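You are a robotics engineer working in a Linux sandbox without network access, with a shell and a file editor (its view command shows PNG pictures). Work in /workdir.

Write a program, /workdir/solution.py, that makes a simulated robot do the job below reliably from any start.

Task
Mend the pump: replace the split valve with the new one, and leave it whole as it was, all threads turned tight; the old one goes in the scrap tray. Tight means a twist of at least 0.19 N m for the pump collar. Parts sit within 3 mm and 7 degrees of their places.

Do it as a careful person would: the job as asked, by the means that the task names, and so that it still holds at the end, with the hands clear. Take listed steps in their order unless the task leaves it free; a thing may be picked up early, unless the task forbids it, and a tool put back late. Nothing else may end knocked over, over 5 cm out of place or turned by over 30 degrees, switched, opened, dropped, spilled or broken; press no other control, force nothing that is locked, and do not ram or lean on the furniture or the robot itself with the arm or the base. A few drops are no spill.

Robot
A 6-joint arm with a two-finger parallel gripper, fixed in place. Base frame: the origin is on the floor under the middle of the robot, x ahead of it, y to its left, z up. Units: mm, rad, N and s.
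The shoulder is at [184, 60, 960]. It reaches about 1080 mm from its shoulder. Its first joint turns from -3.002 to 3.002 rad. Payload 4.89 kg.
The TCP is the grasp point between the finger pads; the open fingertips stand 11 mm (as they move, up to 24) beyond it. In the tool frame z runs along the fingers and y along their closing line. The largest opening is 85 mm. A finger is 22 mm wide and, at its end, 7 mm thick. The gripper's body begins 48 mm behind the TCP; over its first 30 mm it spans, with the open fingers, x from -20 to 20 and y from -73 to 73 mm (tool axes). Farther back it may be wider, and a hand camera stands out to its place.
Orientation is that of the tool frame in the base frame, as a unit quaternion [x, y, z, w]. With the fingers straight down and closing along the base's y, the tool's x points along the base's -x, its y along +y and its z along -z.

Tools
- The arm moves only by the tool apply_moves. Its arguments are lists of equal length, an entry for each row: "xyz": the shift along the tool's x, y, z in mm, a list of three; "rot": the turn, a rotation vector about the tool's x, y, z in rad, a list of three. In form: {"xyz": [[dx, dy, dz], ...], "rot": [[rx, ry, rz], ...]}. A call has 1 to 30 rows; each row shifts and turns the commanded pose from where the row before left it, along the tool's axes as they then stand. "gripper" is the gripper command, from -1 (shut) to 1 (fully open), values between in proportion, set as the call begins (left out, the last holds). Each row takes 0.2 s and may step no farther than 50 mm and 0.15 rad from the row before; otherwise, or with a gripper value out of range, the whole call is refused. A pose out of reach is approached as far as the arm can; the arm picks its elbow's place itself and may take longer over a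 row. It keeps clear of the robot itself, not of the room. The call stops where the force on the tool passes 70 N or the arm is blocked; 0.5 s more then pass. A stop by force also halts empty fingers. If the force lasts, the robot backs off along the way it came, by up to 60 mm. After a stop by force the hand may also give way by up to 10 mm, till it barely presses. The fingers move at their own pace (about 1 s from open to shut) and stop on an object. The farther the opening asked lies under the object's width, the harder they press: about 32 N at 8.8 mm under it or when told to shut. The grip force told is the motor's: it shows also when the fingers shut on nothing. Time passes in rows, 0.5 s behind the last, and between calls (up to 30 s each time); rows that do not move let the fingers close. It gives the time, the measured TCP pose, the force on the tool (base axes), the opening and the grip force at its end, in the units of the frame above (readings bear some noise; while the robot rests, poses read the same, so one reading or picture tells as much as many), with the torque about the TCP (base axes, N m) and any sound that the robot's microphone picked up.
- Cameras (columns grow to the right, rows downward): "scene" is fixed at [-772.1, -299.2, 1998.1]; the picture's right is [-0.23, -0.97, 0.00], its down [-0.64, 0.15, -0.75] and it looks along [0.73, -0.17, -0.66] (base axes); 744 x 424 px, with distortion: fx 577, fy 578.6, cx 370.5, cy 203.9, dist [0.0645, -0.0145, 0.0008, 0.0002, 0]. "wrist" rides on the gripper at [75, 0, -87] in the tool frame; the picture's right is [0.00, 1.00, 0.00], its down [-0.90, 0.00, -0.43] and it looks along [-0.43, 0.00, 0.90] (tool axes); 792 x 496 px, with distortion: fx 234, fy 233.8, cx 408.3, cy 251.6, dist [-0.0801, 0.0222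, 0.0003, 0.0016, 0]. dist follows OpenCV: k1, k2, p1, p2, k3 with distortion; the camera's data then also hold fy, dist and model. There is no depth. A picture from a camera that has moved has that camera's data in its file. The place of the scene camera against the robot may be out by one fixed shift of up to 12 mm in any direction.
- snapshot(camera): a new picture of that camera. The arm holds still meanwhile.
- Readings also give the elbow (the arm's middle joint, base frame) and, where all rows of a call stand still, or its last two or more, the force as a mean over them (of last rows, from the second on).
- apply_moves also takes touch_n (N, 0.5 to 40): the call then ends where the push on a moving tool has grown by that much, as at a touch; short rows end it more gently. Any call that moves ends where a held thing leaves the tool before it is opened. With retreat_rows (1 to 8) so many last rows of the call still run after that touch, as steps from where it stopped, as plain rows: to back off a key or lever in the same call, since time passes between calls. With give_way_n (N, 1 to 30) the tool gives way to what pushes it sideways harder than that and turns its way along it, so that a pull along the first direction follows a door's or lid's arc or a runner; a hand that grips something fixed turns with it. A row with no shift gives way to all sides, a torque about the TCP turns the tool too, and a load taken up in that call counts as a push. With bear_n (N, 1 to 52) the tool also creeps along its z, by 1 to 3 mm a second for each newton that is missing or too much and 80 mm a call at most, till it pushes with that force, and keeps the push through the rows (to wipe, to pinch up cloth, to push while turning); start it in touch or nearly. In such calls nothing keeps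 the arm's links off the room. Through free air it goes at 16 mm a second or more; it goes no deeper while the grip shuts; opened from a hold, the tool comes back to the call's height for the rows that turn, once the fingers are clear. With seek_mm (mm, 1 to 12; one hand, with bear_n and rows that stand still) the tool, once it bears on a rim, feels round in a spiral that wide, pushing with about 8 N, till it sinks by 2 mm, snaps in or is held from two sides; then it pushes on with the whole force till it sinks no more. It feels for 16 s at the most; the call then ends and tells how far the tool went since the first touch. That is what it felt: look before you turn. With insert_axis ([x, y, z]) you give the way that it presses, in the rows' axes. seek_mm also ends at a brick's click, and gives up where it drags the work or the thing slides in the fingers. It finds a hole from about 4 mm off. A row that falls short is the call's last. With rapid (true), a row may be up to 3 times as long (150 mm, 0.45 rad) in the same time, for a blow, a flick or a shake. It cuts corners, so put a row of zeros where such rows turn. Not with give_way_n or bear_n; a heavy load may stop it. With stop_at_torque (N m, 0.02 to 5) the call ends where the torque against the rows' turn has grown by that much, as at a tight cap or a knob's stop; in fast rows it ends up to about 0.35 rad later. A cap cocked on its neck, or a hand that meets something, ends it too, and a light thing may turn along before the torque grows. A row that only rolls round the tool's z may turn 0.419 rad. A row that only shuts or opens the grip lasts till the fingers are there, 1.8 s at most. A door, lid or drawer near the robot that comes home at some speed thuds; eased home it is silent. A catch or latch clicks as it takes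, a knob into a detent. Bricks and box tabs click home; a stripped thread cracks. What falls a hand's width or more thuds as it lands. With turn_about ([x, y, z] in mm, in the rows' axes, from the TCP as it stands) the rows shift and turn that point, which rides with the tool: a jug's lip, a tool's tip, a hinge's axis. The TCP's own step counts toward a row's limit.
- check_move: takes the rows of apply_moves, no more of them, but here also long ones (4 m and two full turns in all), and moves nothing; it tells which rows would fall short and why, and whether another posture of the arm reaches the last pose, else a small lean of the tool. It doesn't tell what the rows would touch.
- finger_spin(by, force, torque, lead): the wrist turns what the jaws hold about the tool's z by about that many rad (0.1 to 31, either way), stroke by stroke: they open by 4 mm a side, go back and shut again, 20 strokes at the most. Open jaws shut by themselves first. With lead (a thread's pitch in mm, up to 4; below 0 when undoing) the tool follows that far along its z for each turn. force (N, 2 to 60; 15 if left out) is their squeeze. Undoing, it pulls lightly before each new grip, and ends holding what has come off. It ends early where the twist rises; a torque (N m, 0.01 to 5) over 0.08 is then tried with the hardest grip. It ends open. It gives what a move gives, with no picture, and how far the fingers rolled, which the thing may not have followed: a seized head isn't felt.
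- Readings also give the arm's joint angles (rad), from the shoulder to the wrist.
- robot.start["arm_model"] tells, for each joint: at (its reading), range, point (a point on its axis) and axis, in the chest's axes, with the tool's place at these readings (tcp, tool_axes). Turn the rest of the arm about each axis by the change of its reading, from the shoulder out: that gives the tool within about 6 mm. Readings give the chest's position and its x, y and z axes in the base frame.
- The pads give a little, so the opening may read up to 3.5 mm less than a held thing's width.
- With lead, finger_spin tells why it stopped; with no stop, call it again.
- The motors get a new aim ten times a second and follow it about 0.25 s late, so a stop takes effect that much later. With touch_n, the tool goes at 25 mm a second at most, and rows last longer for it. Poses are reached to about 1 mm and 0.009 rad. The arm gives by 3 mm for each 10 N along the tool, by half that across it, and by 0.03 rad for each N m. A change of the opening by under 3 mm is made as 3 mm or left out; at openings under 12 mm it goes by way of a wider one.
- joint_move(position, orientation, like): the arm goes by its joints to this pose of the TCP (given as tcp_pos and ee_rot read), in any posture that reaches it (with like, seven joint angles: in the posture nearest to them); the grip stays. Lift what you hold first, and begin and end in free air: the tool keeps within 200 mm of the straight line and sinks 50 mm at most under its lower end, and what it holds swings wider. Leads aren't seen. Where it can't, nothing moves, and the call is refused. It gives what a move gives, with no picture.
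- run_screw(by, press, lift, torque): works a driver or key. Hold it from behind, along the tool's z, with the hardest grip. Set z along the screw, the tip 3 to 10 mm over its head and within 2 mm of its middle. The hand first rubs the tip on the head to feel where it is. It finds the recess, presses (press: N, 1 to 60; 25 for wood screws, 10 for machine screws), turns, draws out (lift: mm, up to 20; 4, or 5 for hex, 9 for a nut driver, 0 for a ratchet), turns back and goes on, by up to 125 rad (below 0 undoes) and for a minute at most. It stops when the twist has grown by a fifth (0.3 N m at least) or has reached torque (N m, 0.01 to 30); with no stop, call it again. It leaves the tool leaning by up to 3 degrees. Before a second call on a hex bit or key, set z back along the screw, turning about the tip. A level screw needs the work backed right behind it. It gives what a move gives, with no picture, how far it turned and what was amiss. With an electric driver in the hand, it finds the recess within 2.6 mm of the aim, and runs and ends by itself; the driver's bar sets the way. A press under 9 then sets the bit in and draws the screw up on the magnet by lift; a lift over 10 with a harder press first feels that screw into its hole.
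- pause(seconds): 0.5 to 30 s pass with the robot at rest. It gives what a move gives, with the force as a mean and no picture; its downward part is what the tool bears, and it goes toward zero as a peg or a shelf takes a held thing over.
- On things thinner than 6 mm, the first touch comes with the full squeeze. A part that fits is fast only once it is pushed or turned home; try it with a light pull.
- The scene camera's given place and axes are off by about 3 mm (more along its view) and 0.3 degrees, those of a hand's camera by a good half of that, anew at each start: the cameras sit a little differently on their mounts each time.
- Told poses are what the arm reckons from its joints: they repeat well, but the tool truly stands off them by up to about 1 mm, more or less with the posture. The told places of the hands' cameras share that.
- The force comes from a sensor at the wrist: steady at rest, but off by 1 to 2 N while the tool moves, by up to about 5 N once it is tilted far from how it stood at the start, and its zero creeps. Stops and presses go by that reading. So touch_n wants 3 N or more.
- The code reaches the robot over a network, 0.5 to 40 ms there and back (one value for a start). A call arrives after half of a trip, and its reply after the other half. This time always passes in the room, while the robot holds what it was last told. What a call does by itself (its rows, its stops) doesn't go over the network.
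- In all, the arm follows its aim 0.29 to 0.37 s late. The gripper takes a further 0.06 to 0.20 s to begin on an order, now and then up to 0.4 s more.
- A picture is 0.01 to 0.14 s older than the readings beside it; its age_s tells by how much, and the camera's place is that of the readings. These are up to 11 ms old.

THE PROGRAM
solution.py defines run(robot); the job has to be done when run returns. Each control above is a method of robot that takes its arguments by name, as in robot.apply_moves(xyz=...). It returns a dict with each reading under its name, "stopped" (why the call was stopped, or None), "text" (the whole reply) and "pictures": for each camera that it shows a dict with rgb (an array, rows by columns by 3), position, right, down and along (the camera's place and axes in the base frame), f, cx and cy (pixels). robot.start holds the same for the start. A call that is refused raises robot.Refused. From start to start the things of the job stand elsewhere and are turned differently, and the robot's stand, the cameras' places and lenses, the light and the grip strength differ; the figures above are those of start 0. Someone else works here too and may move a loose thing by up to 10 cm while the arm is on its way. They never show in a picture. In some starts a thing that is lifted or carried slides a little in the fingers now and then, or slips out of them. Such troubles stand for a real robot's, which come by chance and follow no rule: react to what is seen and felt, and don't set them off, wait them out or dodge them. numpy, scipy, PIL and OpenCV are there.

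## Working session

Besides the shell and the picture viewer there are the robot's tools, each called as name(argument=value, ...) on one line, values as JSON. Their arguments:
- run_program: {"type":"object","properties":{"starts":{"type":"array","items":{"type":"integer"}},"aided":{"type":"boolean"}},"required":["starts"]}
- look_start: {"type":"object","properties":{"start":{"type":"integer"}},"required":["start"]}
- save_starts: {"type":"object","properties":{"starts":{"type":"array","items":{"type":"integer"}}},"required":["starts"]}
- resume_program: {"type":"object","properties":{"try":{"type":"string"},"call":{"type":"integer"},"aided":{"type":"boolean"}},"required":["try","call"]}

Start 0 reads:
clock: 0.0
tcp_pos: [402.0, -401.1, 1175.9]
ee_rot: [0.0, 1.0, 0.0, 0.0]
force: [-0.1, -0.1, 0.1]
wrist_torque: [0.01, -0.02, 0.0]
opening: 85.2
finger_force: 0.0
joint angles: [-1.122, 0.044, 0.0, 1.442, 1.487, 1.571, -1.122]
elbow: [74.1, -14.0, 1384.9]
chest position: [-0.0, -0.0, 960.0]
chest axes: [[1.0, 0.0, 0.0], [0.0, 1.0, 0.0], [0.0, 0.0, 1.0]]
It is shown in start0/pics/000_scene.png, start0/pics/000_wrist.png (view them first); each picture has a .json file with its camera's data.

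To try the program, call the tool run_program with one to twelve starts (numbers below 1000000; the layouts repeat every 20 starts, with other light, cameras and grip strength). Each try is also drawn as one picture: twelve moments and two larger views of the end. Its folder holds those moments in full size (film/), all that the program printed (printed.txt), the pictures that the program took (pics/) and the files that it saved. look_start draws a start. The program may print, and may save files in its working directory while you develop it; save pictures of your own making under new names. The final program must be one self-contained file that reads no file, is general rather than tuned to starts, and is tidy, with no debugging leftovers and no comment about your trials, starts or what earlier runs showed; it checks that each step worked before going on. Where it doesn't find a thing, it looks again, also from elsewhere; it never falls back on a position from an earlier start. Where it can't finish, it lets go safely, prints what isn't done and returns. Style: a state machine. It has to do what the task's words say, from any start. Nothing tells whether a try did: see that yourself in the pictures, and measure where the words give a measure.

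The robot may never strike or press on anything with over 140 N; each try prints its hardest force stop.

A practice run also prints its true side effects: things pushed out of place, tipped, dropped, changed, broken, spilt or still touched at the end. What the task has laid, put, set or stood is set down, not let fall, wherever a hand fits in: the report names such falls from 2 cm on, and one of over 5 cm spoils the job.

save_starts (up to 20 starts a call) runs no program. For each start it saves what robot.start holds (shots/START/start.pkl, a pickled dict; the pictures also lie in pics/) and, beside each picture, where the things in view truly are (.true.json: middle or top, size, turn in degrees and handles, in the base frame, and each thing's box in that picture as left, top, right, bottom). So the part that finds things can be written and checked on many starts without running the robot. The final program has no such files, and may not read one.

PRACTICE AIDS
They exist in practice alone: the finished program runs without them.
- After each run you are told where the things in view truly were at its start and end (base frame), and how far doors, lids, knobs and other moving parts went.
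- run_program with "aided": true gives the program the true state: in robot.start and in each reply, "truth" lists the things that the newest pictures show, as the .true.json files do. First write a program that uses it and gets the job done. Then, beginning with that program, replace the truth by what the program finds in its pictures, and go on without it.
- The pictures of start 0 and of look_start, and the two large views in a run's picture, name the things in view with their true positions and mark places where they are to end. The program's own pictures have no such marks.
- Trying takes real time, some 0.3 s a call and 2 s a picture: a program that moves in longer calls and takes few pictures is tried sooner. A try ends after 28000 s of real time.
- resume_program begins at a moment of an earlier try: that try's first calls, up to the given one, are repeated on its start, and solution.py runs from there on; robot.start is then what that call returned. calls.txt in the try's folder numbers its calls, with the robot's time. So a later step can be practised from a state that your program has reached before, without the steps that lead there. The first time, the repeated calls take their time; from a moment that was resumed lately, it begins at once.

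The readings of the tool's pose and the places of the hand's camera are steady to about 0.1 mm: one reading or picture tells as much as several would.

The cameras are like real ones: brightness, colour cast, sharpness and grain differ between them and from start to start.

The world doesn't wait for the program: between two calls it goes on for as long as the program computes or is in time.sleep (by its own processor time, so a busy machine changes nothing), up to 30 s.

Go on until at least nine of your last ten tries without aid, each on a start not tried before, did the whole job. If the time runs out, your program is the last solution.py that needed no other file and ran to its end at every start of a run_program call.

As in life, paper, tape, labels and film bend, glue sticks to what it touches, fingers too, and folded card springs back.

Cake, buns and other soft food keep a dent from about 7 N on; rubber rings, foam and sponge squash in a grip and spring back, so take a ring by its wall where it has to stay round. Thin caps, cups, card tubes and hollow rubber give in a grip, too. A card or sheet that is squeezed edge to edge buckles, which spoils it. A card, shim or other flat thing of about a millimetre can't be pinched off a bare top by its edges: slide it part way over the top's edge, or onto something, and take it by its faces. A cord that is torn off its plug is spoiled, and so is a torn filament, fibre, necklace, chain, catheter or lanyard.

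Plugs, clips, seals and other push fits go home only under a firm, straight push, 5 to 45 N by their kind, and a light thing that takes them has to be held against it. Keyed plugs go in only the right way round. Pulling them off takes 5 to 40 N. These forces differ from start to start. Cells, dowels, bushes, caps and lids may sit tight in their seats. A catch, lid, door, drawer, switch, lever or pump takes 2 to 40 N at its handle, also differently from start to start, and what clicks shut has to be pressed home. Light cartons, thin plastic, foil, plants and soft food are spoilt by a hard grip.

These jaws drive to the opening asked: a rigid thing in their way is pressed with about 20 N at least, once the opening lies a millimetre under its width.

```bash
cd /workdir; ls -laR . | head -50; cat start0/pics/*.json; nproc; python3 -V
```

```text
.:
total 16
drwxr-xr-x  4 agent agent 4096 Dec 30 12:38 .
drwxr-xr-x 22 root  root  4096 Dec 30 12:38 ..
drwxr-xr-x  2 agent agent 4096 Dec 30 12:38 pics
drwxr-xr-x  3 agent agent 4096 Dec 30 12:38 start0

./pics:
total 8
drwxr-xr-x 2 agent agent 4096 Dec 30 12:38 .
drwxr-xr-x 4 agent agent 4096 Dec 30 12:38 ..

./start0:
total 12
drwxr-xr-x 3 agent agent 4096 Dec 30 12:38 .
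drwxr-xr-x 4 agent agent 4096 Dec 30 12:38 ..
drwxr-xr-x 2 agent agent 4096 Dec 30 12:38 pics

./start0/pics:
total 840
drwxr-xr-x 2 agent agent   4096 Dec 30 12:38 .
drwxr-xr-x 3 agent agent   4096 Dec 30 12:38 ..
-rw-r--r-- 1 agent agent    274 Jan  1  1970 000_scene.json
-rw-r--r-- 1 agent agent 407626 Jan  1  1970 000_scene.png
-rw-r--r-- 1 agent agent    274 Jan  1  1970 000_wrist.json
-rw-r--r-- 1 agent agent 431114 Jan  1  1970 000_wrist.png
{"position": [-772.1, -299.2, 1998.1], "right": [-0.23, -0.9732, 0.0], "down": [-0.642, 0.1517, -0.7516], "along": [0.7314, -0.1729, -0.6596], "f": 577.0, "cx": 370.5, "cy": 203.9, "fy": 578.6, "dist": [0.0645, -0.0145, 0.0008, 0.0002, 0], "model": "radial", "age_s": 0.098}{"position": [327.2, -401.5, 1262.3], "right": [0.0012, 1.0, -0.0011], "down": [0.9027, -0.0006, 0.4302], "along": [0.4302, -0.0015, -0.9027], "f": 234.0, "cx": 408.3, "cy": 251.6, "fy": 233.8, "dist": [-0.0801, 0.0222, 0.0003, 0.0016, 0], "model": "radial", "age_s": 0.107}2
Python 3.13.15
```

View /workdir/start0/pics/000_scene.png

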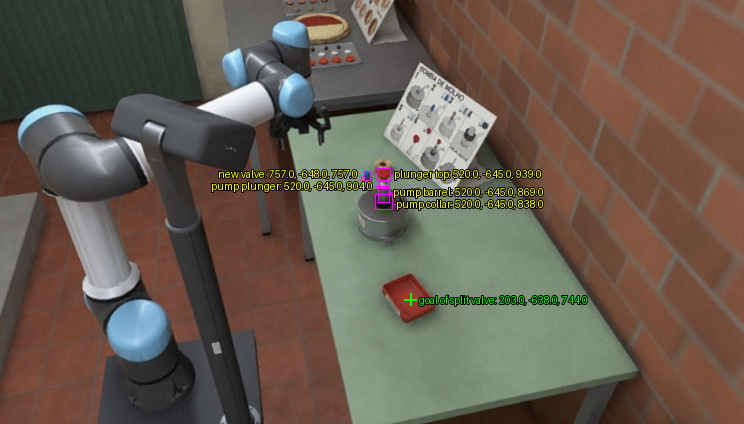

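View /workdir/start0/pics/000_wrist.png

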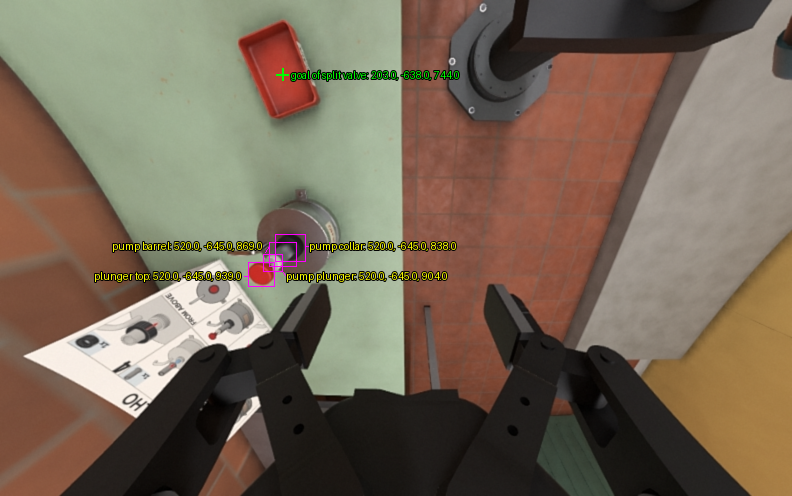

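save_starts(starts=[0,1,2,3,4,5,6,7,8,9,10,11,12,13,14,15,16,17,18,19])

```text
shots/0: start.pkl, pics/000_scene.true.json, pics/000_wrist.true.json
shots/1: start.pkl, pics/000_scene.true.json, pics/000_wrist.true.json
shots/2: start.pkl, pics/000_scene.true.json, pics/000_wrist.true.json
shots/3: start.pkl, pics/000_scene.true.json, pics/000_wrist.true.json
shots/4: start.pkl, pics/000_scene.true.json, pics/000_wrist.true.json
shots/5: start.pkl, pics/000_scene.true.json, pics/000_wrist.true.json
shots/6: start.pkl, pics/000_scene.true.json, pics/000_wrist.true.json
shots/7: start.pkl, pics/000_scene.true.json, pics/000_wrist.true.json
shots/8: start.pkl, pics/000_scene.true.json, pics/000_wrist.true.json
shots/9: start.pkl, pics/000_scene.true.json, pics/000_wrist.true.json
shots/10: start.pkl, pics/000_scene.true.json, pics/000_wrist.true.json
shots/11: start.pkl, pics/000_scene.true.json, pics/000_wrist.true.json
shots/12: start.pkl, pics/000_scene.true.json, pics/000_wrist.true.json
shots/13: start.pkl, pics/000_scene.true.json, pics/000_wrist.true.json
shots/14: start.pkl, pics/000_scene.true.json, pics/000_wrist.true.json
shots/15: start.pkl, pics/000_scene.true.json, pics/000_wrist.true.json
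shots/16: start.pkl, pics/000_scene.true.json, pics/000_wrist.true.json
shots/17: start.pkl, pics/000_scene.true.json, pics/000_wrist.true.json
shots/18: start.pkl, pics/000_scene.true.json, pics/000_wrist.true.json
shots/19: start.pkl, pics/000_scene.true.json, pics/000_wrist.true.json
```

look_start(start=1)

```text
clock: 0.0
tcp_pos: [-1.5, -484.0, 1188.8]
ee_rot: [-0.001, 1.0, 0.0, 0.0]
force: [-0.1, 0.0, -0.2]
wrist_torque: [0.0, -0.02, 0.01]
opening: 85.0
finger_force: 0.1
joint angles: [-1.976, -0.047, 0.0, 1.499, 1.452, 1.571, -1.977]
elbow: [73.9, 16.0, 1385.2]
chest position: [-0.0, -0.1, 960.1]
chest axes: [[1.0, 0.0, 0.0], [0.0, 1.0, 0.0], [0.0, 0.0, 1.0]]
pictures: runs/002_start1/pics/000_scene.png, runs/002_start1/pics/000_wrist.png
```

```bash
cd /workdir; cat shots/0/pics/000_scene.true.json; echo; cat shots/0/pics/000_wrist.true.json; echo; python3 -c "
import pickle
d=pickle.load(open('shots/0/start.pkl','rb'))
for k,v in d.items():
    if k=='pictures':
        for c,p in v.items(): print(c,{a:(b if a!='rgb' else b.shape) for a,b in p.items()})
    else: print(k,v)
"
```

```text
{"time_s": 0.0, "things": [{"name": "new valve", "centre": [757.0, -648.0, 757.0], "size": [20.0, 20.0, 34.0], "yaw": -104.0, "tilt": 0, "foot_top_z": [740.0, 774.0], "box": [364, 171, 370, 180]}, {"name": "pump barrel", "centre": [520.0, -645.0, 869.0], "size": [39.0, 39.0, 64.0], "yaw": 180.0, "tilt": 0, "foot_top_z": [837.0, 901.0], "box": [378, 186, 389, 202]}, {"name": "pump plunger", "centre": [520.0, -645.0, 904.0], "size": [29.0, 29.0, 66.0], "yaw": 180.0, "tilt": 0, "foot_top_z": [871.0, 937.0], "box": [379, 180, 389, 188]}, {"name": "pump collar", "centre": [520.0, -645.0, 838.0], "size": [52.0, 52.0, 19.0], "yaw": 180.0, "tilt": 0, "foot_top_z": [828.0, 847.0],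 "box": [375, 194, 392, 209]}, {"name": "plunger top", "centre": [520.0, -645.0, 939.0], "size": [40.0, 40.0, 24.0], "yaw": 180.0, "tilt": 0, "foot_top_z": [927.0, 951.0], "box": [377, 168, 390, 181]}, {"name": "spump scrap", "top": [203.0, -638.0, 744.0], "size": [124.0, 94.0], "yaw": -164.0}]}
{"time_s": 0.0, "things": [{"name": "new valve", "centre": [757.0, -648.0, 757.0], "size": [20.0, 20.0, 34.0], "yaw": -104.0, "tilt": 0, "foot_top_z": [740.0, 774.0]}, {"name": "pump barrel", "centre": [520.0, -645.0, 869.0], "size": [39.0, 39.0, 64.0], "yaw": 180.0, "tilt": 0, "foot_top_z": [837.0, 901.0], "box": [269, 242, 296, 266]}, {"name": "pump plunger", "centre": [520.0, -645.0, 904.0], "size": [29.0, 29.0, 66.0], "yaw": 180.0, "tilt": 0, "foot_top_z": [871.0, 937.0], "box": [263, 254, 282, 271]}, {"name": "pump collar", "centre": [520.0, -645.0, 838.0], "size": [52.0, 52.0, 19.0], "yaw": 180.0, "tilt": 0, "foot_top_z": [828.0, 847.0], "box": [275, 234, 305, 261]}, {"name": "plunger top", "centre": [520.0, -645.0, 939.0], "size": [40.0, 40.0, 24.0], "yaw": 180.0, "tilt": 0, "foot_top_z": [927.0, 951.0], "box": [248, 262, 274, 286]}, {"name": "spump scrap", "top": [203.0, -638.0, 744.0], "size": [124.0, 94.0], "yaw": -164.0}]}
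stopped None
text clock: 0.0
tcp_pos: [402.0, -401.1, 1175.9]
ee_rot: [0.0, 1.0, 0.0, 0.0]
force: [-0.1, -0.1, 0.1]
wrist_torque: [0.01, -0.02, 0.0]
opening: 85.2
finger_force: 0.0
joint angles: [-1.122, 0.044, 0.0, 1.442, 1.487, 1.571, -1.122]
elbow: [74.1, -14.0, 1384.9]
chest position: [-0.0, -0.0, 960.0]
chest axes: [[1.0, 0.0, 0.0], [0.0, 1.0, 0.0], [0.0, 0.0, 1.0]]
clock 0.0
tcp_pos [402.0, -401.1, 1175.9]
ee_rot [0.0, 1.0, 0.0, 0.0]
force [-0.1, -0.1, 0.1]
wrist_torque [0.01, -0.02, 0.0]
opening 85.2
finger_force 0.0
joint angles [-1.122, 0.044, 0.0, 1.442, 1.487, 1.571, -1.122]
elbow [74.1, -14.0, 1384.9]
chest position [-0.0, -0.0, 960.0]
chest axes [[1.0, 0.0, 0.0], [0.0, 1.0, 0.0], [0.0, 0.0, 1.0]]
scene {'position': array([-772.1, -299.2, 1998.1]), 'right': array([-0.23  , -0.9732,  0.    ]), 'down': array([-0.642 ,  0.1517, -0.7516]), 'along': array([ 0.7314, -0.1729, -0.6596]), 'f': 577.0, 'cx': 370.5, 'cy': 203.9, 'fy': 578.6, 'dist': array([ 0.0645, -0.0145,  0.0008,  0.0002,  0.    ]), 'model': 'radial', 'age_s': 0.098, 'rgb': (424, 744, 3)}
wrist {'position': array([ 327.2, -401.5, 1262.3]), 'right': array([ 0.0012,  1.    , -0.0011]), 'down': array([ 9.027e-01, -6.000e-04,  4.302e-01]), 'along': array([ 0.4302, -0.0015, -0.9027]), 'f': 234.0, 'cx': 408.3, 'cy': 251.6, 'fy': 233.8, 'dist': array([-0.0801,  0.0222,  0.0003,  0.0016,  0.    ]), 'model': 'radial', 'age_s': 0.107, 'rgb': (496, 792, 3)}
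arm_model {'at': [-1.12155, 0.04433, 0.0, 1.44147, 1.48615, 1.57062, -1.12172], 'range': [[-2.96706, 2.96706], [-1.65806, 1.95477], [0.0, 0.0], [0.03491, 2.86234], [-1.15192, 4.76475], [-2.96706, 2.96706], [-3.05433, 3.05433]], 'point': [[60.0, 0.0, 0.0], [184.3, 59.9, 0.0], [184.3, 59.9, 0.0], [74.5, -14.0, 424.6], [244.1, -365.8, 457.9], [358.5, -310.7, 457.9], [402.0, -400.8, 357.9]], 'axis': [[0.0, 0.0, 1.0], [0.9008, 0.4342, 0.0], [0.0, 0.0, 0.0], [0.9008, 0.4342, 0.0], [-0.9008, -0.4342, 0.0], [-0.4342, 0.9008, -0.0004], [0.0004, -0.0002, -1.0]], 'slides': [False, False, False, False, False, False, False], 'tcp': [402.0, -400.8, 215.8], 'tool_axes': [[-1.0, -0.0002, -0.0004], [-0.0002, 1.0, -0.0002], [0.0004, -0.0002, -1.0]]}
```

View /workdir/runs/002_start1/pics/000_scene.png

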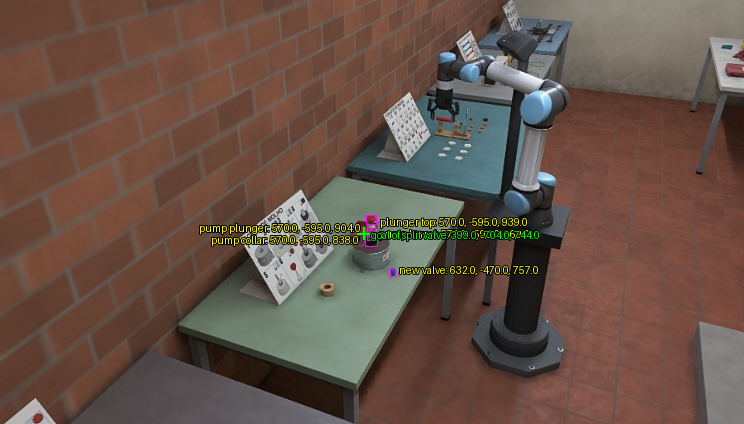

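View /workdir/runs/002_start1/pics/000_wrist.png

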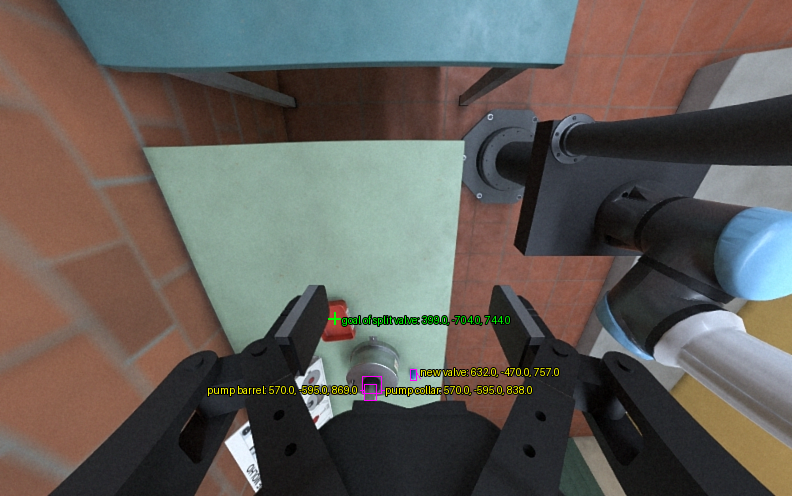

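```bash
cd /workdir; python3 -c "
import pickle,json,numpy as np,cv2
for s in range(20):
    d=pickle.load(open(f'shots/{s}/start.pkl','rb'))
    t={}
    for c in ('scene','wrist'):
        for x in json.load(open(f'shots/{s}/pics/000_{c}.true.json'))['things']: t[x['name']]=x
    print(s,d['tcp_pos'],d['ee_rot'],d['chest position'],d['pictures']['scene']['position'],d['pictures']['scene']['rgb'].shape,d['pictures']['wrist']['rgb'].shape,d['pictures']['wrist']['f'])
    for k,x in t.items(): print('    ',k,x.get('centre',x.get('top')),x['size'],x['yaw'],x.get('foot_top_z'))
ims=[]
for c in ('scene','wrist'):
  for h in range(2):
    ims=[cv2.resize(cv2.imread(f'shots/{s}/pics/000_{c}.png'),(660,390)) for s in range(h*10,h*10+10)]
    ims+= [ims[0]*0]*2
    cv2.imwrite(f'pics/all_{c}{h}.png',np.vstack([np.hstack(ims[i*3:i*3+3]) for i in range(4)]))
"
```

```text
0 [402.0, -401.1, 1175.9] [0.0, 1.0, 0.0, 0.0] [-0.0, -0.0, 960.0] [-772.1 -299.2 1998.1] (424, 744, 3) (496, 792, 3) 234.0
     new valve [757.0, -648.0, 757.0] [20.0, 20.0, 34.0] -104.0 [740.0, 774.0]
     pump barrel [520.0, -645.0, 869.0] [39.0, 39.0, 64.0] 180.0 [837.0, 901.0]
     pump plunger [520.0, -645.0, 904.0] [29.0, 29.0, 66.0] 180.0 [871.0, 937.0]
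     pump collar [520.0, -645.0, 838.0] [52.0, 52.0, 19.0] 180.0 [828.0, 847.0]
     plunger top [520.0, -645.0, 939.0] [40.0, 40.0, 24.0] 180.0 [927.0, 951.0]
     spump scrap [203.0, -638.0, 744.0] [124.0, 94.0] -164.0 None
1 [-1.5, -484.0, 1188.8] [-0.001, 1.0, 0.0, 0.0] [-0.0, -0.1, 960.1] [2426.3  212.8 2170. ] (424, 744, 3) (496, 792, 3) 234.0
     new valve [632.0, -470.0, 757.0] [20.0, 20.0, 34.0] -155.0 [740.0, 774.0]
     pump barrel [570.0, -595.0, 869.0] [39.0, 39.0, 64.0] 180.0 [837.0, 901.0]
     pump plunger [570.0, -595.0, 904.0] [29.0, 29.0, 66.0] 180.0 [871.0, 937.0]
     pump collar [570.0, -595.0, 838.0] [52.0, 52.0, 19.0] 180.0 [828.0, 847.0]
     plunger top [570.0, -595.0, 939.0] [40.0, 40.0, 24.0] 180.0 [927.0, 951.0]
     spump scrap [399.0, -704.0, 744.0] [124.0, 94.0] -171.0 None
2 [68.6, -486.2, 1165.8] [0.0, 1.0, 0.001, 0.0] [-0.2, 0.0, 960.1] [2571.4  570.5 2023.3] (424, 744, 3) (496, 792, 3) 234.0
     new valve [671.0, -433.0, 757.0] [20.0, 20.0, 34.0] 38.0 [740.0, 774.0]
     pump barrel [570.0, -495.0, 869.0] [39.0, 39.0, 64.0] 180.0 [837.0, 901.0]
     pump plunger [570.0, -495.0, 904.0] [29.0, 29.0, 66.0] 180.0 [871.0, 937.0]
     pump collar [570.0, -495.0, 838.0] [52.0, 52.0, 19.0] 180.0 [828.0, 847.0]
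     plunger top [570.0, -495.0, 939.0] [40.0, 40.0, 24.0] 180.0 [927.0, 951.0]
     spump scrap [395.0, -472.0, 744.0] [124.0, 94.0] -179.0 None
3 [180.1, -482.7, 1143.2] [0.0, 1.0, -0.001, 0.0] [0.0, -0.0, 960.1] [ -939.5 -1216.7  2277.5] (424, 744, 3) (496, 792, 3) 234.0
     pump barrel [647.0, -407.0, 869.0] [39.0, 39.0, 64.0] -135.0 [837.0, 901.0]
     pump plunger [647.0, -407.0, 904.0] [29.0, 29.0, 66.0] -135.0 [871.0, 937.0]
     pump collar [647.0, -407.0, 838.0] [52.0, 52.0, 19.0] -135.0 [828.0, 847.0]
     plunger top [647.0, -407.0, 939.0] [40.0, 40.0, 24.0] -135.0 [927.0, 951.0]
     spump scrap [562.0, -726.0, 744.0] [124.0, 94.0] -105.0 None
4 [196.7, -431.8, 1204.5] [0.0, 1.0, 0.0, 0.0] [-0.0, -0.0, 960.1] [2448.3  389.4 2276.2] (424, 744, 3) (496, 792, 3) 234.0
     new valve [610.0, -703.0, 757.0] [20.0, 20.0, 34.0] 109.0 [740.0, 774.0]
     pump barrel [520.0, -595.0, 869.0] [39.0, 39.0, 64.0] 180.0 [837.0, 901.0]
     pump plunger [520.0, -595.0, 904.0] [29.0, 29.0, 66.0] 180.0 [871.0, 937.0]
     pump collar [520.0, -595.0, 838.0] [52.0, 52.0, 19.0] 180.0 [828.0, 847.0]
     plunger top [520.0, -595.0, 939.0] [40.0, 40.0, 24.0] 180.0 [927.0, 951.0]
     spump scrap [318.0, -680.0, 744.0] [124.0, 94.0] -172.0 None
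5 [131.0, -545.1, 1143.7] [-0.001, 1.0, 0.001, 0.0] [-0.1, -0.2, 960.0] [2546.9 -449.2 1438.7] (424, 744, 3) (496, 792, 3) 234.0
     new valve [624.0, -404.0, 757.0] [20.0, 20.0, 34.0] 139.0 [740.0, 774.0]
     pump barrel [620.0, -595.0, 869.0] [39.0, 39.0, 64.0] 180.0 [837.0, 901.0]
     pump plunger [620.0, -595.0, 904.0] [29.0, 29.0, 66.0] 180.0 [871.0, 937.0]
     pump collar [620.0, -595.0, 838.0] [52.0, 52.0, 19.0] 180.0 [828.0, 847.0]
     plunger top [620.0, -595.0, 939.0] [40.0, 40.0, 24.0] 180.0 [927.0, 951.0]
     spump scrap [390.0, -798.0, 744.0] [124.0, 94.0] 179.0 None
6 [529.5, -118.7, 1145.6] [-0.001, 1.0, 0.0, 0.0] [-0.0, 0.1, 960.1] [-1141.6  2196.9  2302.8] (424, 744, 3) (496, 792, 3) 234.0
     new valve [549.0, 546.0, 757.0] [20.0, 20.0, 34.0] -101.0 [740.0, 774.0]
     pump barrel [545.0, 370.0, 869.0] [39.0, 39.0, 64.0] -90.0 [837.0, 901.0]
     pump plunger [545.0, 370.0, 904.0] [29.0, 29.0, 66.0] -90.0 [871.0, 937.0]
     pump collar [545.0, 370.0, 838.0] [52.0, 52.0, 19.0] -90.0 [828.0, 847.0]
     plunger top [545.0, 370.0, 939.0] [40.0, 40.0, 24.0] -90.0 [927.0, 951.0]
     spump scrap [650.0, 30.0, 744.0] [124.0, 94.0] -59.0 None
     scrap tray [650.0, 30.0, 755.0] [130.0, 100.0, 30.0] -59.0 [740.0, 770.0]
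7 [26.7, -473.7, 1182.3] [0.0, 1.0, 0.0, -0.001] [-0.1, 0.0, 959.9] [2369.5 1326.7 2262.3] (424, 744, 3) (496, 792, 3) 234.0
     new valve [743.0, -543.0, 757.0] [20.0, 20.0, 34.0] 129.0 [740.0, 774.0]
     pump barrel [570.0, -545.0, 869.0] [39.0, 39.0, 64.0] 180.0 [837.0, 901.0]
     pump plunger [570.0, -545.0, 904.0] [29.0, 29.0, 66.0] 180.0 [871.0, 937.0]
     pump collar [570.0, -545.0, 838.0] [52.0, 52.0, 19.0] 180.0 [828.0, 847.0]
     plunger top [570.0, -545.0, 939.0] [40.0, 40.0, 24.0] 180.0 [927.0, 951.0]
     spump scrap [339.0, -684.0, 744.0] [124.0, 94.0] 175.0 None
8 [552.1, -93.6, 1115.6] [0.001, 1.0, 0.0, 0.0] [0.1, 0.0, 960.0] [-1124.2   805.6  1798. ] (424, 744, 3) (496, 792, 3) 234.0
     new valve [770.0, -453.0, 757.0] [20.0, 20.0, 34.0] 24.0 [740.0, 774.0]
     pump barrel [520.0, -495.0, 869.0] [39.0, 39.0, 64.0] 180.0 [837.0, 901.0]
     pump plunger [520.0, -495.0, 904.0] [29.0, 29.0, 66.0] 180.0 [871.0, 937.0]
     pump collar [520.0, -495.0, 838.0] [52.0, 52.0, 19.0] 180.0 [828.0, 847.0]
     plunger top [520.0, -495.0, 939.0] [40.0, 40.0, 24.0] 180.0 [927.0, 951.0]
     spump scrap [222.0, -586.0, 744.0] [124.0, 94.0] -160.0 None
9 [123.1, -570.7, 1127.1] [0.0, 1.0, 0.0, 0.0] [-0.2, 0.2, 959.9] [ 216.9 -500.2 1549.8] (424, 744, 3) (496, 792, 3) 234.0
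     new valve [582.0, -372.0, 757.0] [20.0, 20.0, 34.0] -95.0 [740.0, 774.0]
     pump barrel [520.0, -545.0, 869.0] [39.0, 39.0, 64.0] 180.0 [837.0, 901.0]
     pump plunger [520.0, -545.0, 904.0] [29.0, 29.0, 66.0] 180.0 [871.0, 937.0]
     pump collar [520.0, -545.0, 838.0] [52.0, 52.0, 19.0] 180.0 [828.0, 847.0]
     plunger top [520.0, -545.0, 939.0] [40.0, 40.0, 24.0] 180.0 [927.0, 951.0]
     spump scrap [306.0, -493.0, 744.0] [124.0, 94.0] 151.0 None
     scrap tray [306.0, -493.0, 755.0] [130.0, 100.0, 30.0] 151.0 [740.0, 770.0]
10 [16.6, -459.5, 1115.7] [0.0, 1.0, 0.0, 0.0] [-0.1, -0.1, 959.9] [2474.7  286.  2006.5] (424, 744, 3) (496, 792, 3) 234.0
     new valve [661.0, -622.0, 757.0] [20.0, 20.0, 34.0] -40.0 [740.0, 774.0]
     pump barrel [520.0, -495.0, 869.0] [39.0, 39.0, 64.0] 180.0 [837.0, 901.0]
     pump plunger [520.0, -495.0, 904.0] [29.0, 29.0, 66.0] 180.0 [871.0, 937.0]
     pump collar [520.0, -495.0, 838.0] [52.0, 52.0, 19.0] 180.0 [828.0, 847.0]
     plunger top [520.0, -495.0, 939.0] [40.0, 40.0, 24.0] 180.0 [927.0, 951.0]
     spump scrap [260.0, -579.0, 744.0] [124.0, 94.0] 150.0 None
11 [376.8, -450.4, 1154.3] [0.001, 1.0, 0.0, 0.0] [0.1, 0.2, 960.0] [2363.4  307.9 2279.5] (424, 744, 3) (496, 792, 3) 234.0
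     new valve [682.0, -320.0, 757.0] [20.0, 20.0, 34.0] 165.0 [740.0, 774.0]
     pump barrel [470.0, -495.0, 869.0] [39.0, 39.0, 64.0] 180.0 [837.0, 901.0]
     pump plunger [470.0, -495.0, 904.0] [29.0, 29.0, 66.0] 180.0 [871.0, 937.0]
     pump collar [470.0, -495.0, 838.0] [52.0, 52.0, 19.0] 180.0 [828.0, 847.0]
     plunger top [470.0, -495.0, 939.0] [40.0, 40.0, 24.0] 180.0 [927.0, 951.0]
     spump scrap [240.0, -672.0, 744.0] [124.0, 94.0] 154.0 None
12 [76.3, 554.9, 1119.2] [0.0, 1.0, 0.0, 0.0] [0.1, 0.1, 959.9] [2171.1 -567.9 1587. ] (424, 744, 3) (496, 792, 3) 234.0
     new valve [371.0, 543.0, 757.0] [20.0, 20.0, 34.0] 125.0 [740.0, 774.0]
     pump barrel [530.0, 545.0, 869.0] [39.0, 39.0, 64.0] 0.0 [837.0, 901.0]
     pump plunger [530.0, 545.0, 904.0] [29.0, 29.0, 66.0] 0.0 [871.0, 937.0]
     pump collar [530.0, 545.0, 838.0] [52.0, 52.0, 19.0] 0.0 [828.0, 847.0]
     plunger top [530.0, 545.0, 939.0] [40.0, 40.0, 24.0] 0.0 [927.0, 951.0]
     spump scrap [727.0, 519.0, 744.0] [124.0, 94.0] 14.0 None
     plunger rest [260.0, 615.0, 754.0] [60.0, 60.0, 28.0] 0.0 [740.0, 768.0]
13 [107.6, -469.7, 1178.1] [0.0, 1.0, 0.0, -0.001] [0.1, 0.0, 959.9] [2499.8  411.4 2204.3] (424, 744, 3) (496, 792, 3) 234.0
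     new valve [749.0, -550.0, 757.0] [20.0, 20.0, 34.0] 120.0 [740.0, 774.0]
     pump barrel [620.0, -645.0, 869.0] [39.0, 39.0, 64.0] 180.0 [837.0, 901.0]
     pump plunger [620.0, -645.0, 904.0] [29.0, 29.0, 66.0] 180.0 [871.0, 937.0]
     pump collar [620.0, -645.0, 838.0] [52.0, 52.0, 19.0] 180.0 [828.0, 847.0]
     plunger top [620.0, -645.0, 939.0] [40.0, 40.0, 24.0] 180.0 [927.0, 951.0]
     spump scrap [359.0, -739.0, 744.0] [124.0, 94.0] -172.0 None
14 [469.1, 254.7, 1133.1] [0.0, 1.0, 0.0, 0.001] [-0.0, -0.1, 960.0] [  -24.2 -1147.3  2235.1] (424, 744, 3) (496, 792, 3) 234.0
     new valve [535.0, 475.0, 757.0] [20.0, 20.0, 34.0] 179.0 [740.0, 774.0]
     pump barrel [645.0, 570.0, 869.0] [39.0, 39.0, 64.0] -90.0 [837.0, 901.0]
     pump plunger [645.0, 570.0, 904.0] [29.0, 29.0, 66.0] -90.0 [871.0, 937.0]
     pump collar [645.0, 570.0, 838.0] [52.0, 52.0, 19.0] -90.0 [828.0, 847.0]
     plunger top [645.0, 570.0, 939.0] [40.0, 40.0, 24.0] -90.0 [927.0, 951.0]
     spump scrap [756.0, 317.0, 744.0] [124.0, 94.0] -53.0 None
15 [139.2, -486.8, 1123.3] [0.001, 1.0, 0.002, 0.0] [0.0, -0.2, 959.9] [2448.4 1341.8 2131.6] (424, 744, 3) (496, 792, 3) 234.0
     new valve [661.0, -323.0, 757.0] [20.0, 20.0, 34.0] -137.0 [740.0, 774.0]
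     pump barrel [520.0, -495.0, 869.0] [39.0, 39.0, 64.0] 180.0 [837.0, 901.0]
     pump plunger [520.0, -495.0, 904.0] [29.0, 29.0, 66.0] 180.0 [871.0, 937.0]
     pump collar [520.0, -495.0, 838.0] [52.0, 52.0, 19.0] 180.0 [828.0, 847.0]
     plunger top [520.0, -495.0, 939.0] [40.0, 40.0, 24.0] 180.0 [927.0, 951.0]
     spump scrap [262.0, -500.0, 744.0] [124.0, 94.0] 141.0 None
     scrap tray [262.0, -500.0, 755.0] [130.0, 100.0, 30.0] 141.0 [740.0, 770.0]
16 [142.1, -509.3, 1205.5] [0.0, 1.0, 0.001, 0.001] [-0.1, -0.1, 959.9] [2309.3  -37.8 2122.7] (424, 744, 3) (496, 792, 3) 234.0
     new valve [619.0, -438.0, 757.0] [20.0, 20.0, 34.0] 65.0 [740.0, 774.0]
     pump barrel [520.0, -545.0, 869.0] [39.0, 39.0, 64.0] 180.0 [837.0, 901.0]
     pump plunger [520.0, -545.0, 904.0] [29.0, 29.0, 66.0] 180.0 [871.0, 937.0]
     pump collar [520.0, -545.0, 838.0] [52.0, 52.0, 19.0] 180.0 [828.0, 847.0]
     plunger top [520.0, -545.0, 939.0] [40.0, 40.0, 24.0] 180.0 [927.0, 951.0]
     spump scrap [338.0, -577.0, 744.0] [124.0, 94.0] -164.0 None
17 [469.1, -322.1, 1122.5] [-0.001, 1.0, 0.0, 0.0] [-0.0, -0.1, 960.0] [2349.   268.4 2177.5] (424, 744, 3) (496, 792, 3) 234.0
     new valve [600.0, -356.0, 757.0] [20.0, 20.0, 34.0] -101.0 [740.0, 774.0]
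     pump barrel [470.0, -495.0, 869.0] [39.0, 39.0, 64.0] 180.0 [837.0, 901.0]
     pump plunger [470.0, -495.0, 904.0] [29.0, 29.0, 66.0] 180.0 [871.0, 937.0]
     pump collar [470.0, -495.0, 838.0] [52.0, 52.0, 19.0] 180.0 [828.0, 847.0]
     plunger top [470.0, -495.0, 939.0] [40.0, 40.0, 24.0] 180.0 [927.0, 951.0]
     spump scrap [233.0, -459.0, 744.0] [124.0, 94.0] -156.0 None
18 [530.6, -182.3, 1209.5] [0.0, 1.0, 0.0, 0.002] [0.0, 0.1, 960.1] [2448.9 1135.2 2216.2] (424, 744, 3) (496, 792, 3) 234.0
     new valve [511.0, -476.0, 757.0] [20.0, 20.0, 34.0] -1.0 [740.0, 774.0]
     pump barrel [520.0, -595.0, 869.0] [39.0, 39.0, 64.0] 180.0 [837.0, 901.0]
     pump plunger [520.0, -595.0, 904.0] [29.0, 29.0, 66.0] 180.0 [871.0, 937.0]
     pump collar [520.0, -595.0, 838.0] [52.0, 52.0, 19.0] 180.0 [828.0, 847.0]
     plunger top [520.0, -595.0, 939.0] [40.0, 40.0, 24.0] 180.0 [927.0, 951.0]
     spump scrap [304.0, -665.0, 744.0] [124.0, 94.0] 150.0 None
19 [362.9, -420.3, 1123.5] [-0.001, 1.0, -0.001, 0.0] [-0.0, -0.0, 960.1] [2509.3  479.1 2153.2] (424, 744, 3) (496, 792, 3) 234.0
     new valve [799.0, -466.0, 757.0] [20.0, 20.0, 34.0] -161.0 [740.0, 774.0]
     pump barrel [570.0, -495.0, 869.0] [39.0, 39.0, 64.0] 180.0 [837.0, 901.0]
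     pump plunger [570.0, -495.0, 904.0] [29.0, 29.0, 66.0] 180.0 [871.0, 937.0]
     pump collar [570.0, -495.0, 838.0] [52.0, 52.0, 19.0] 180.0 [828.0, 847.0]
     plunger top [570.0, -495.0, 939.0] [40.0, 40.0, 24.0] 180.0 [927.0, 951.0]
     spump scrap [313.0, -447.0, 744.0] [124.0, 94.0] 162.0 None
     scrap tray [313.0, -447.0, 755.0] [130.0, 100.0, 30.0] 162.0 [740.0, 770.0]
```

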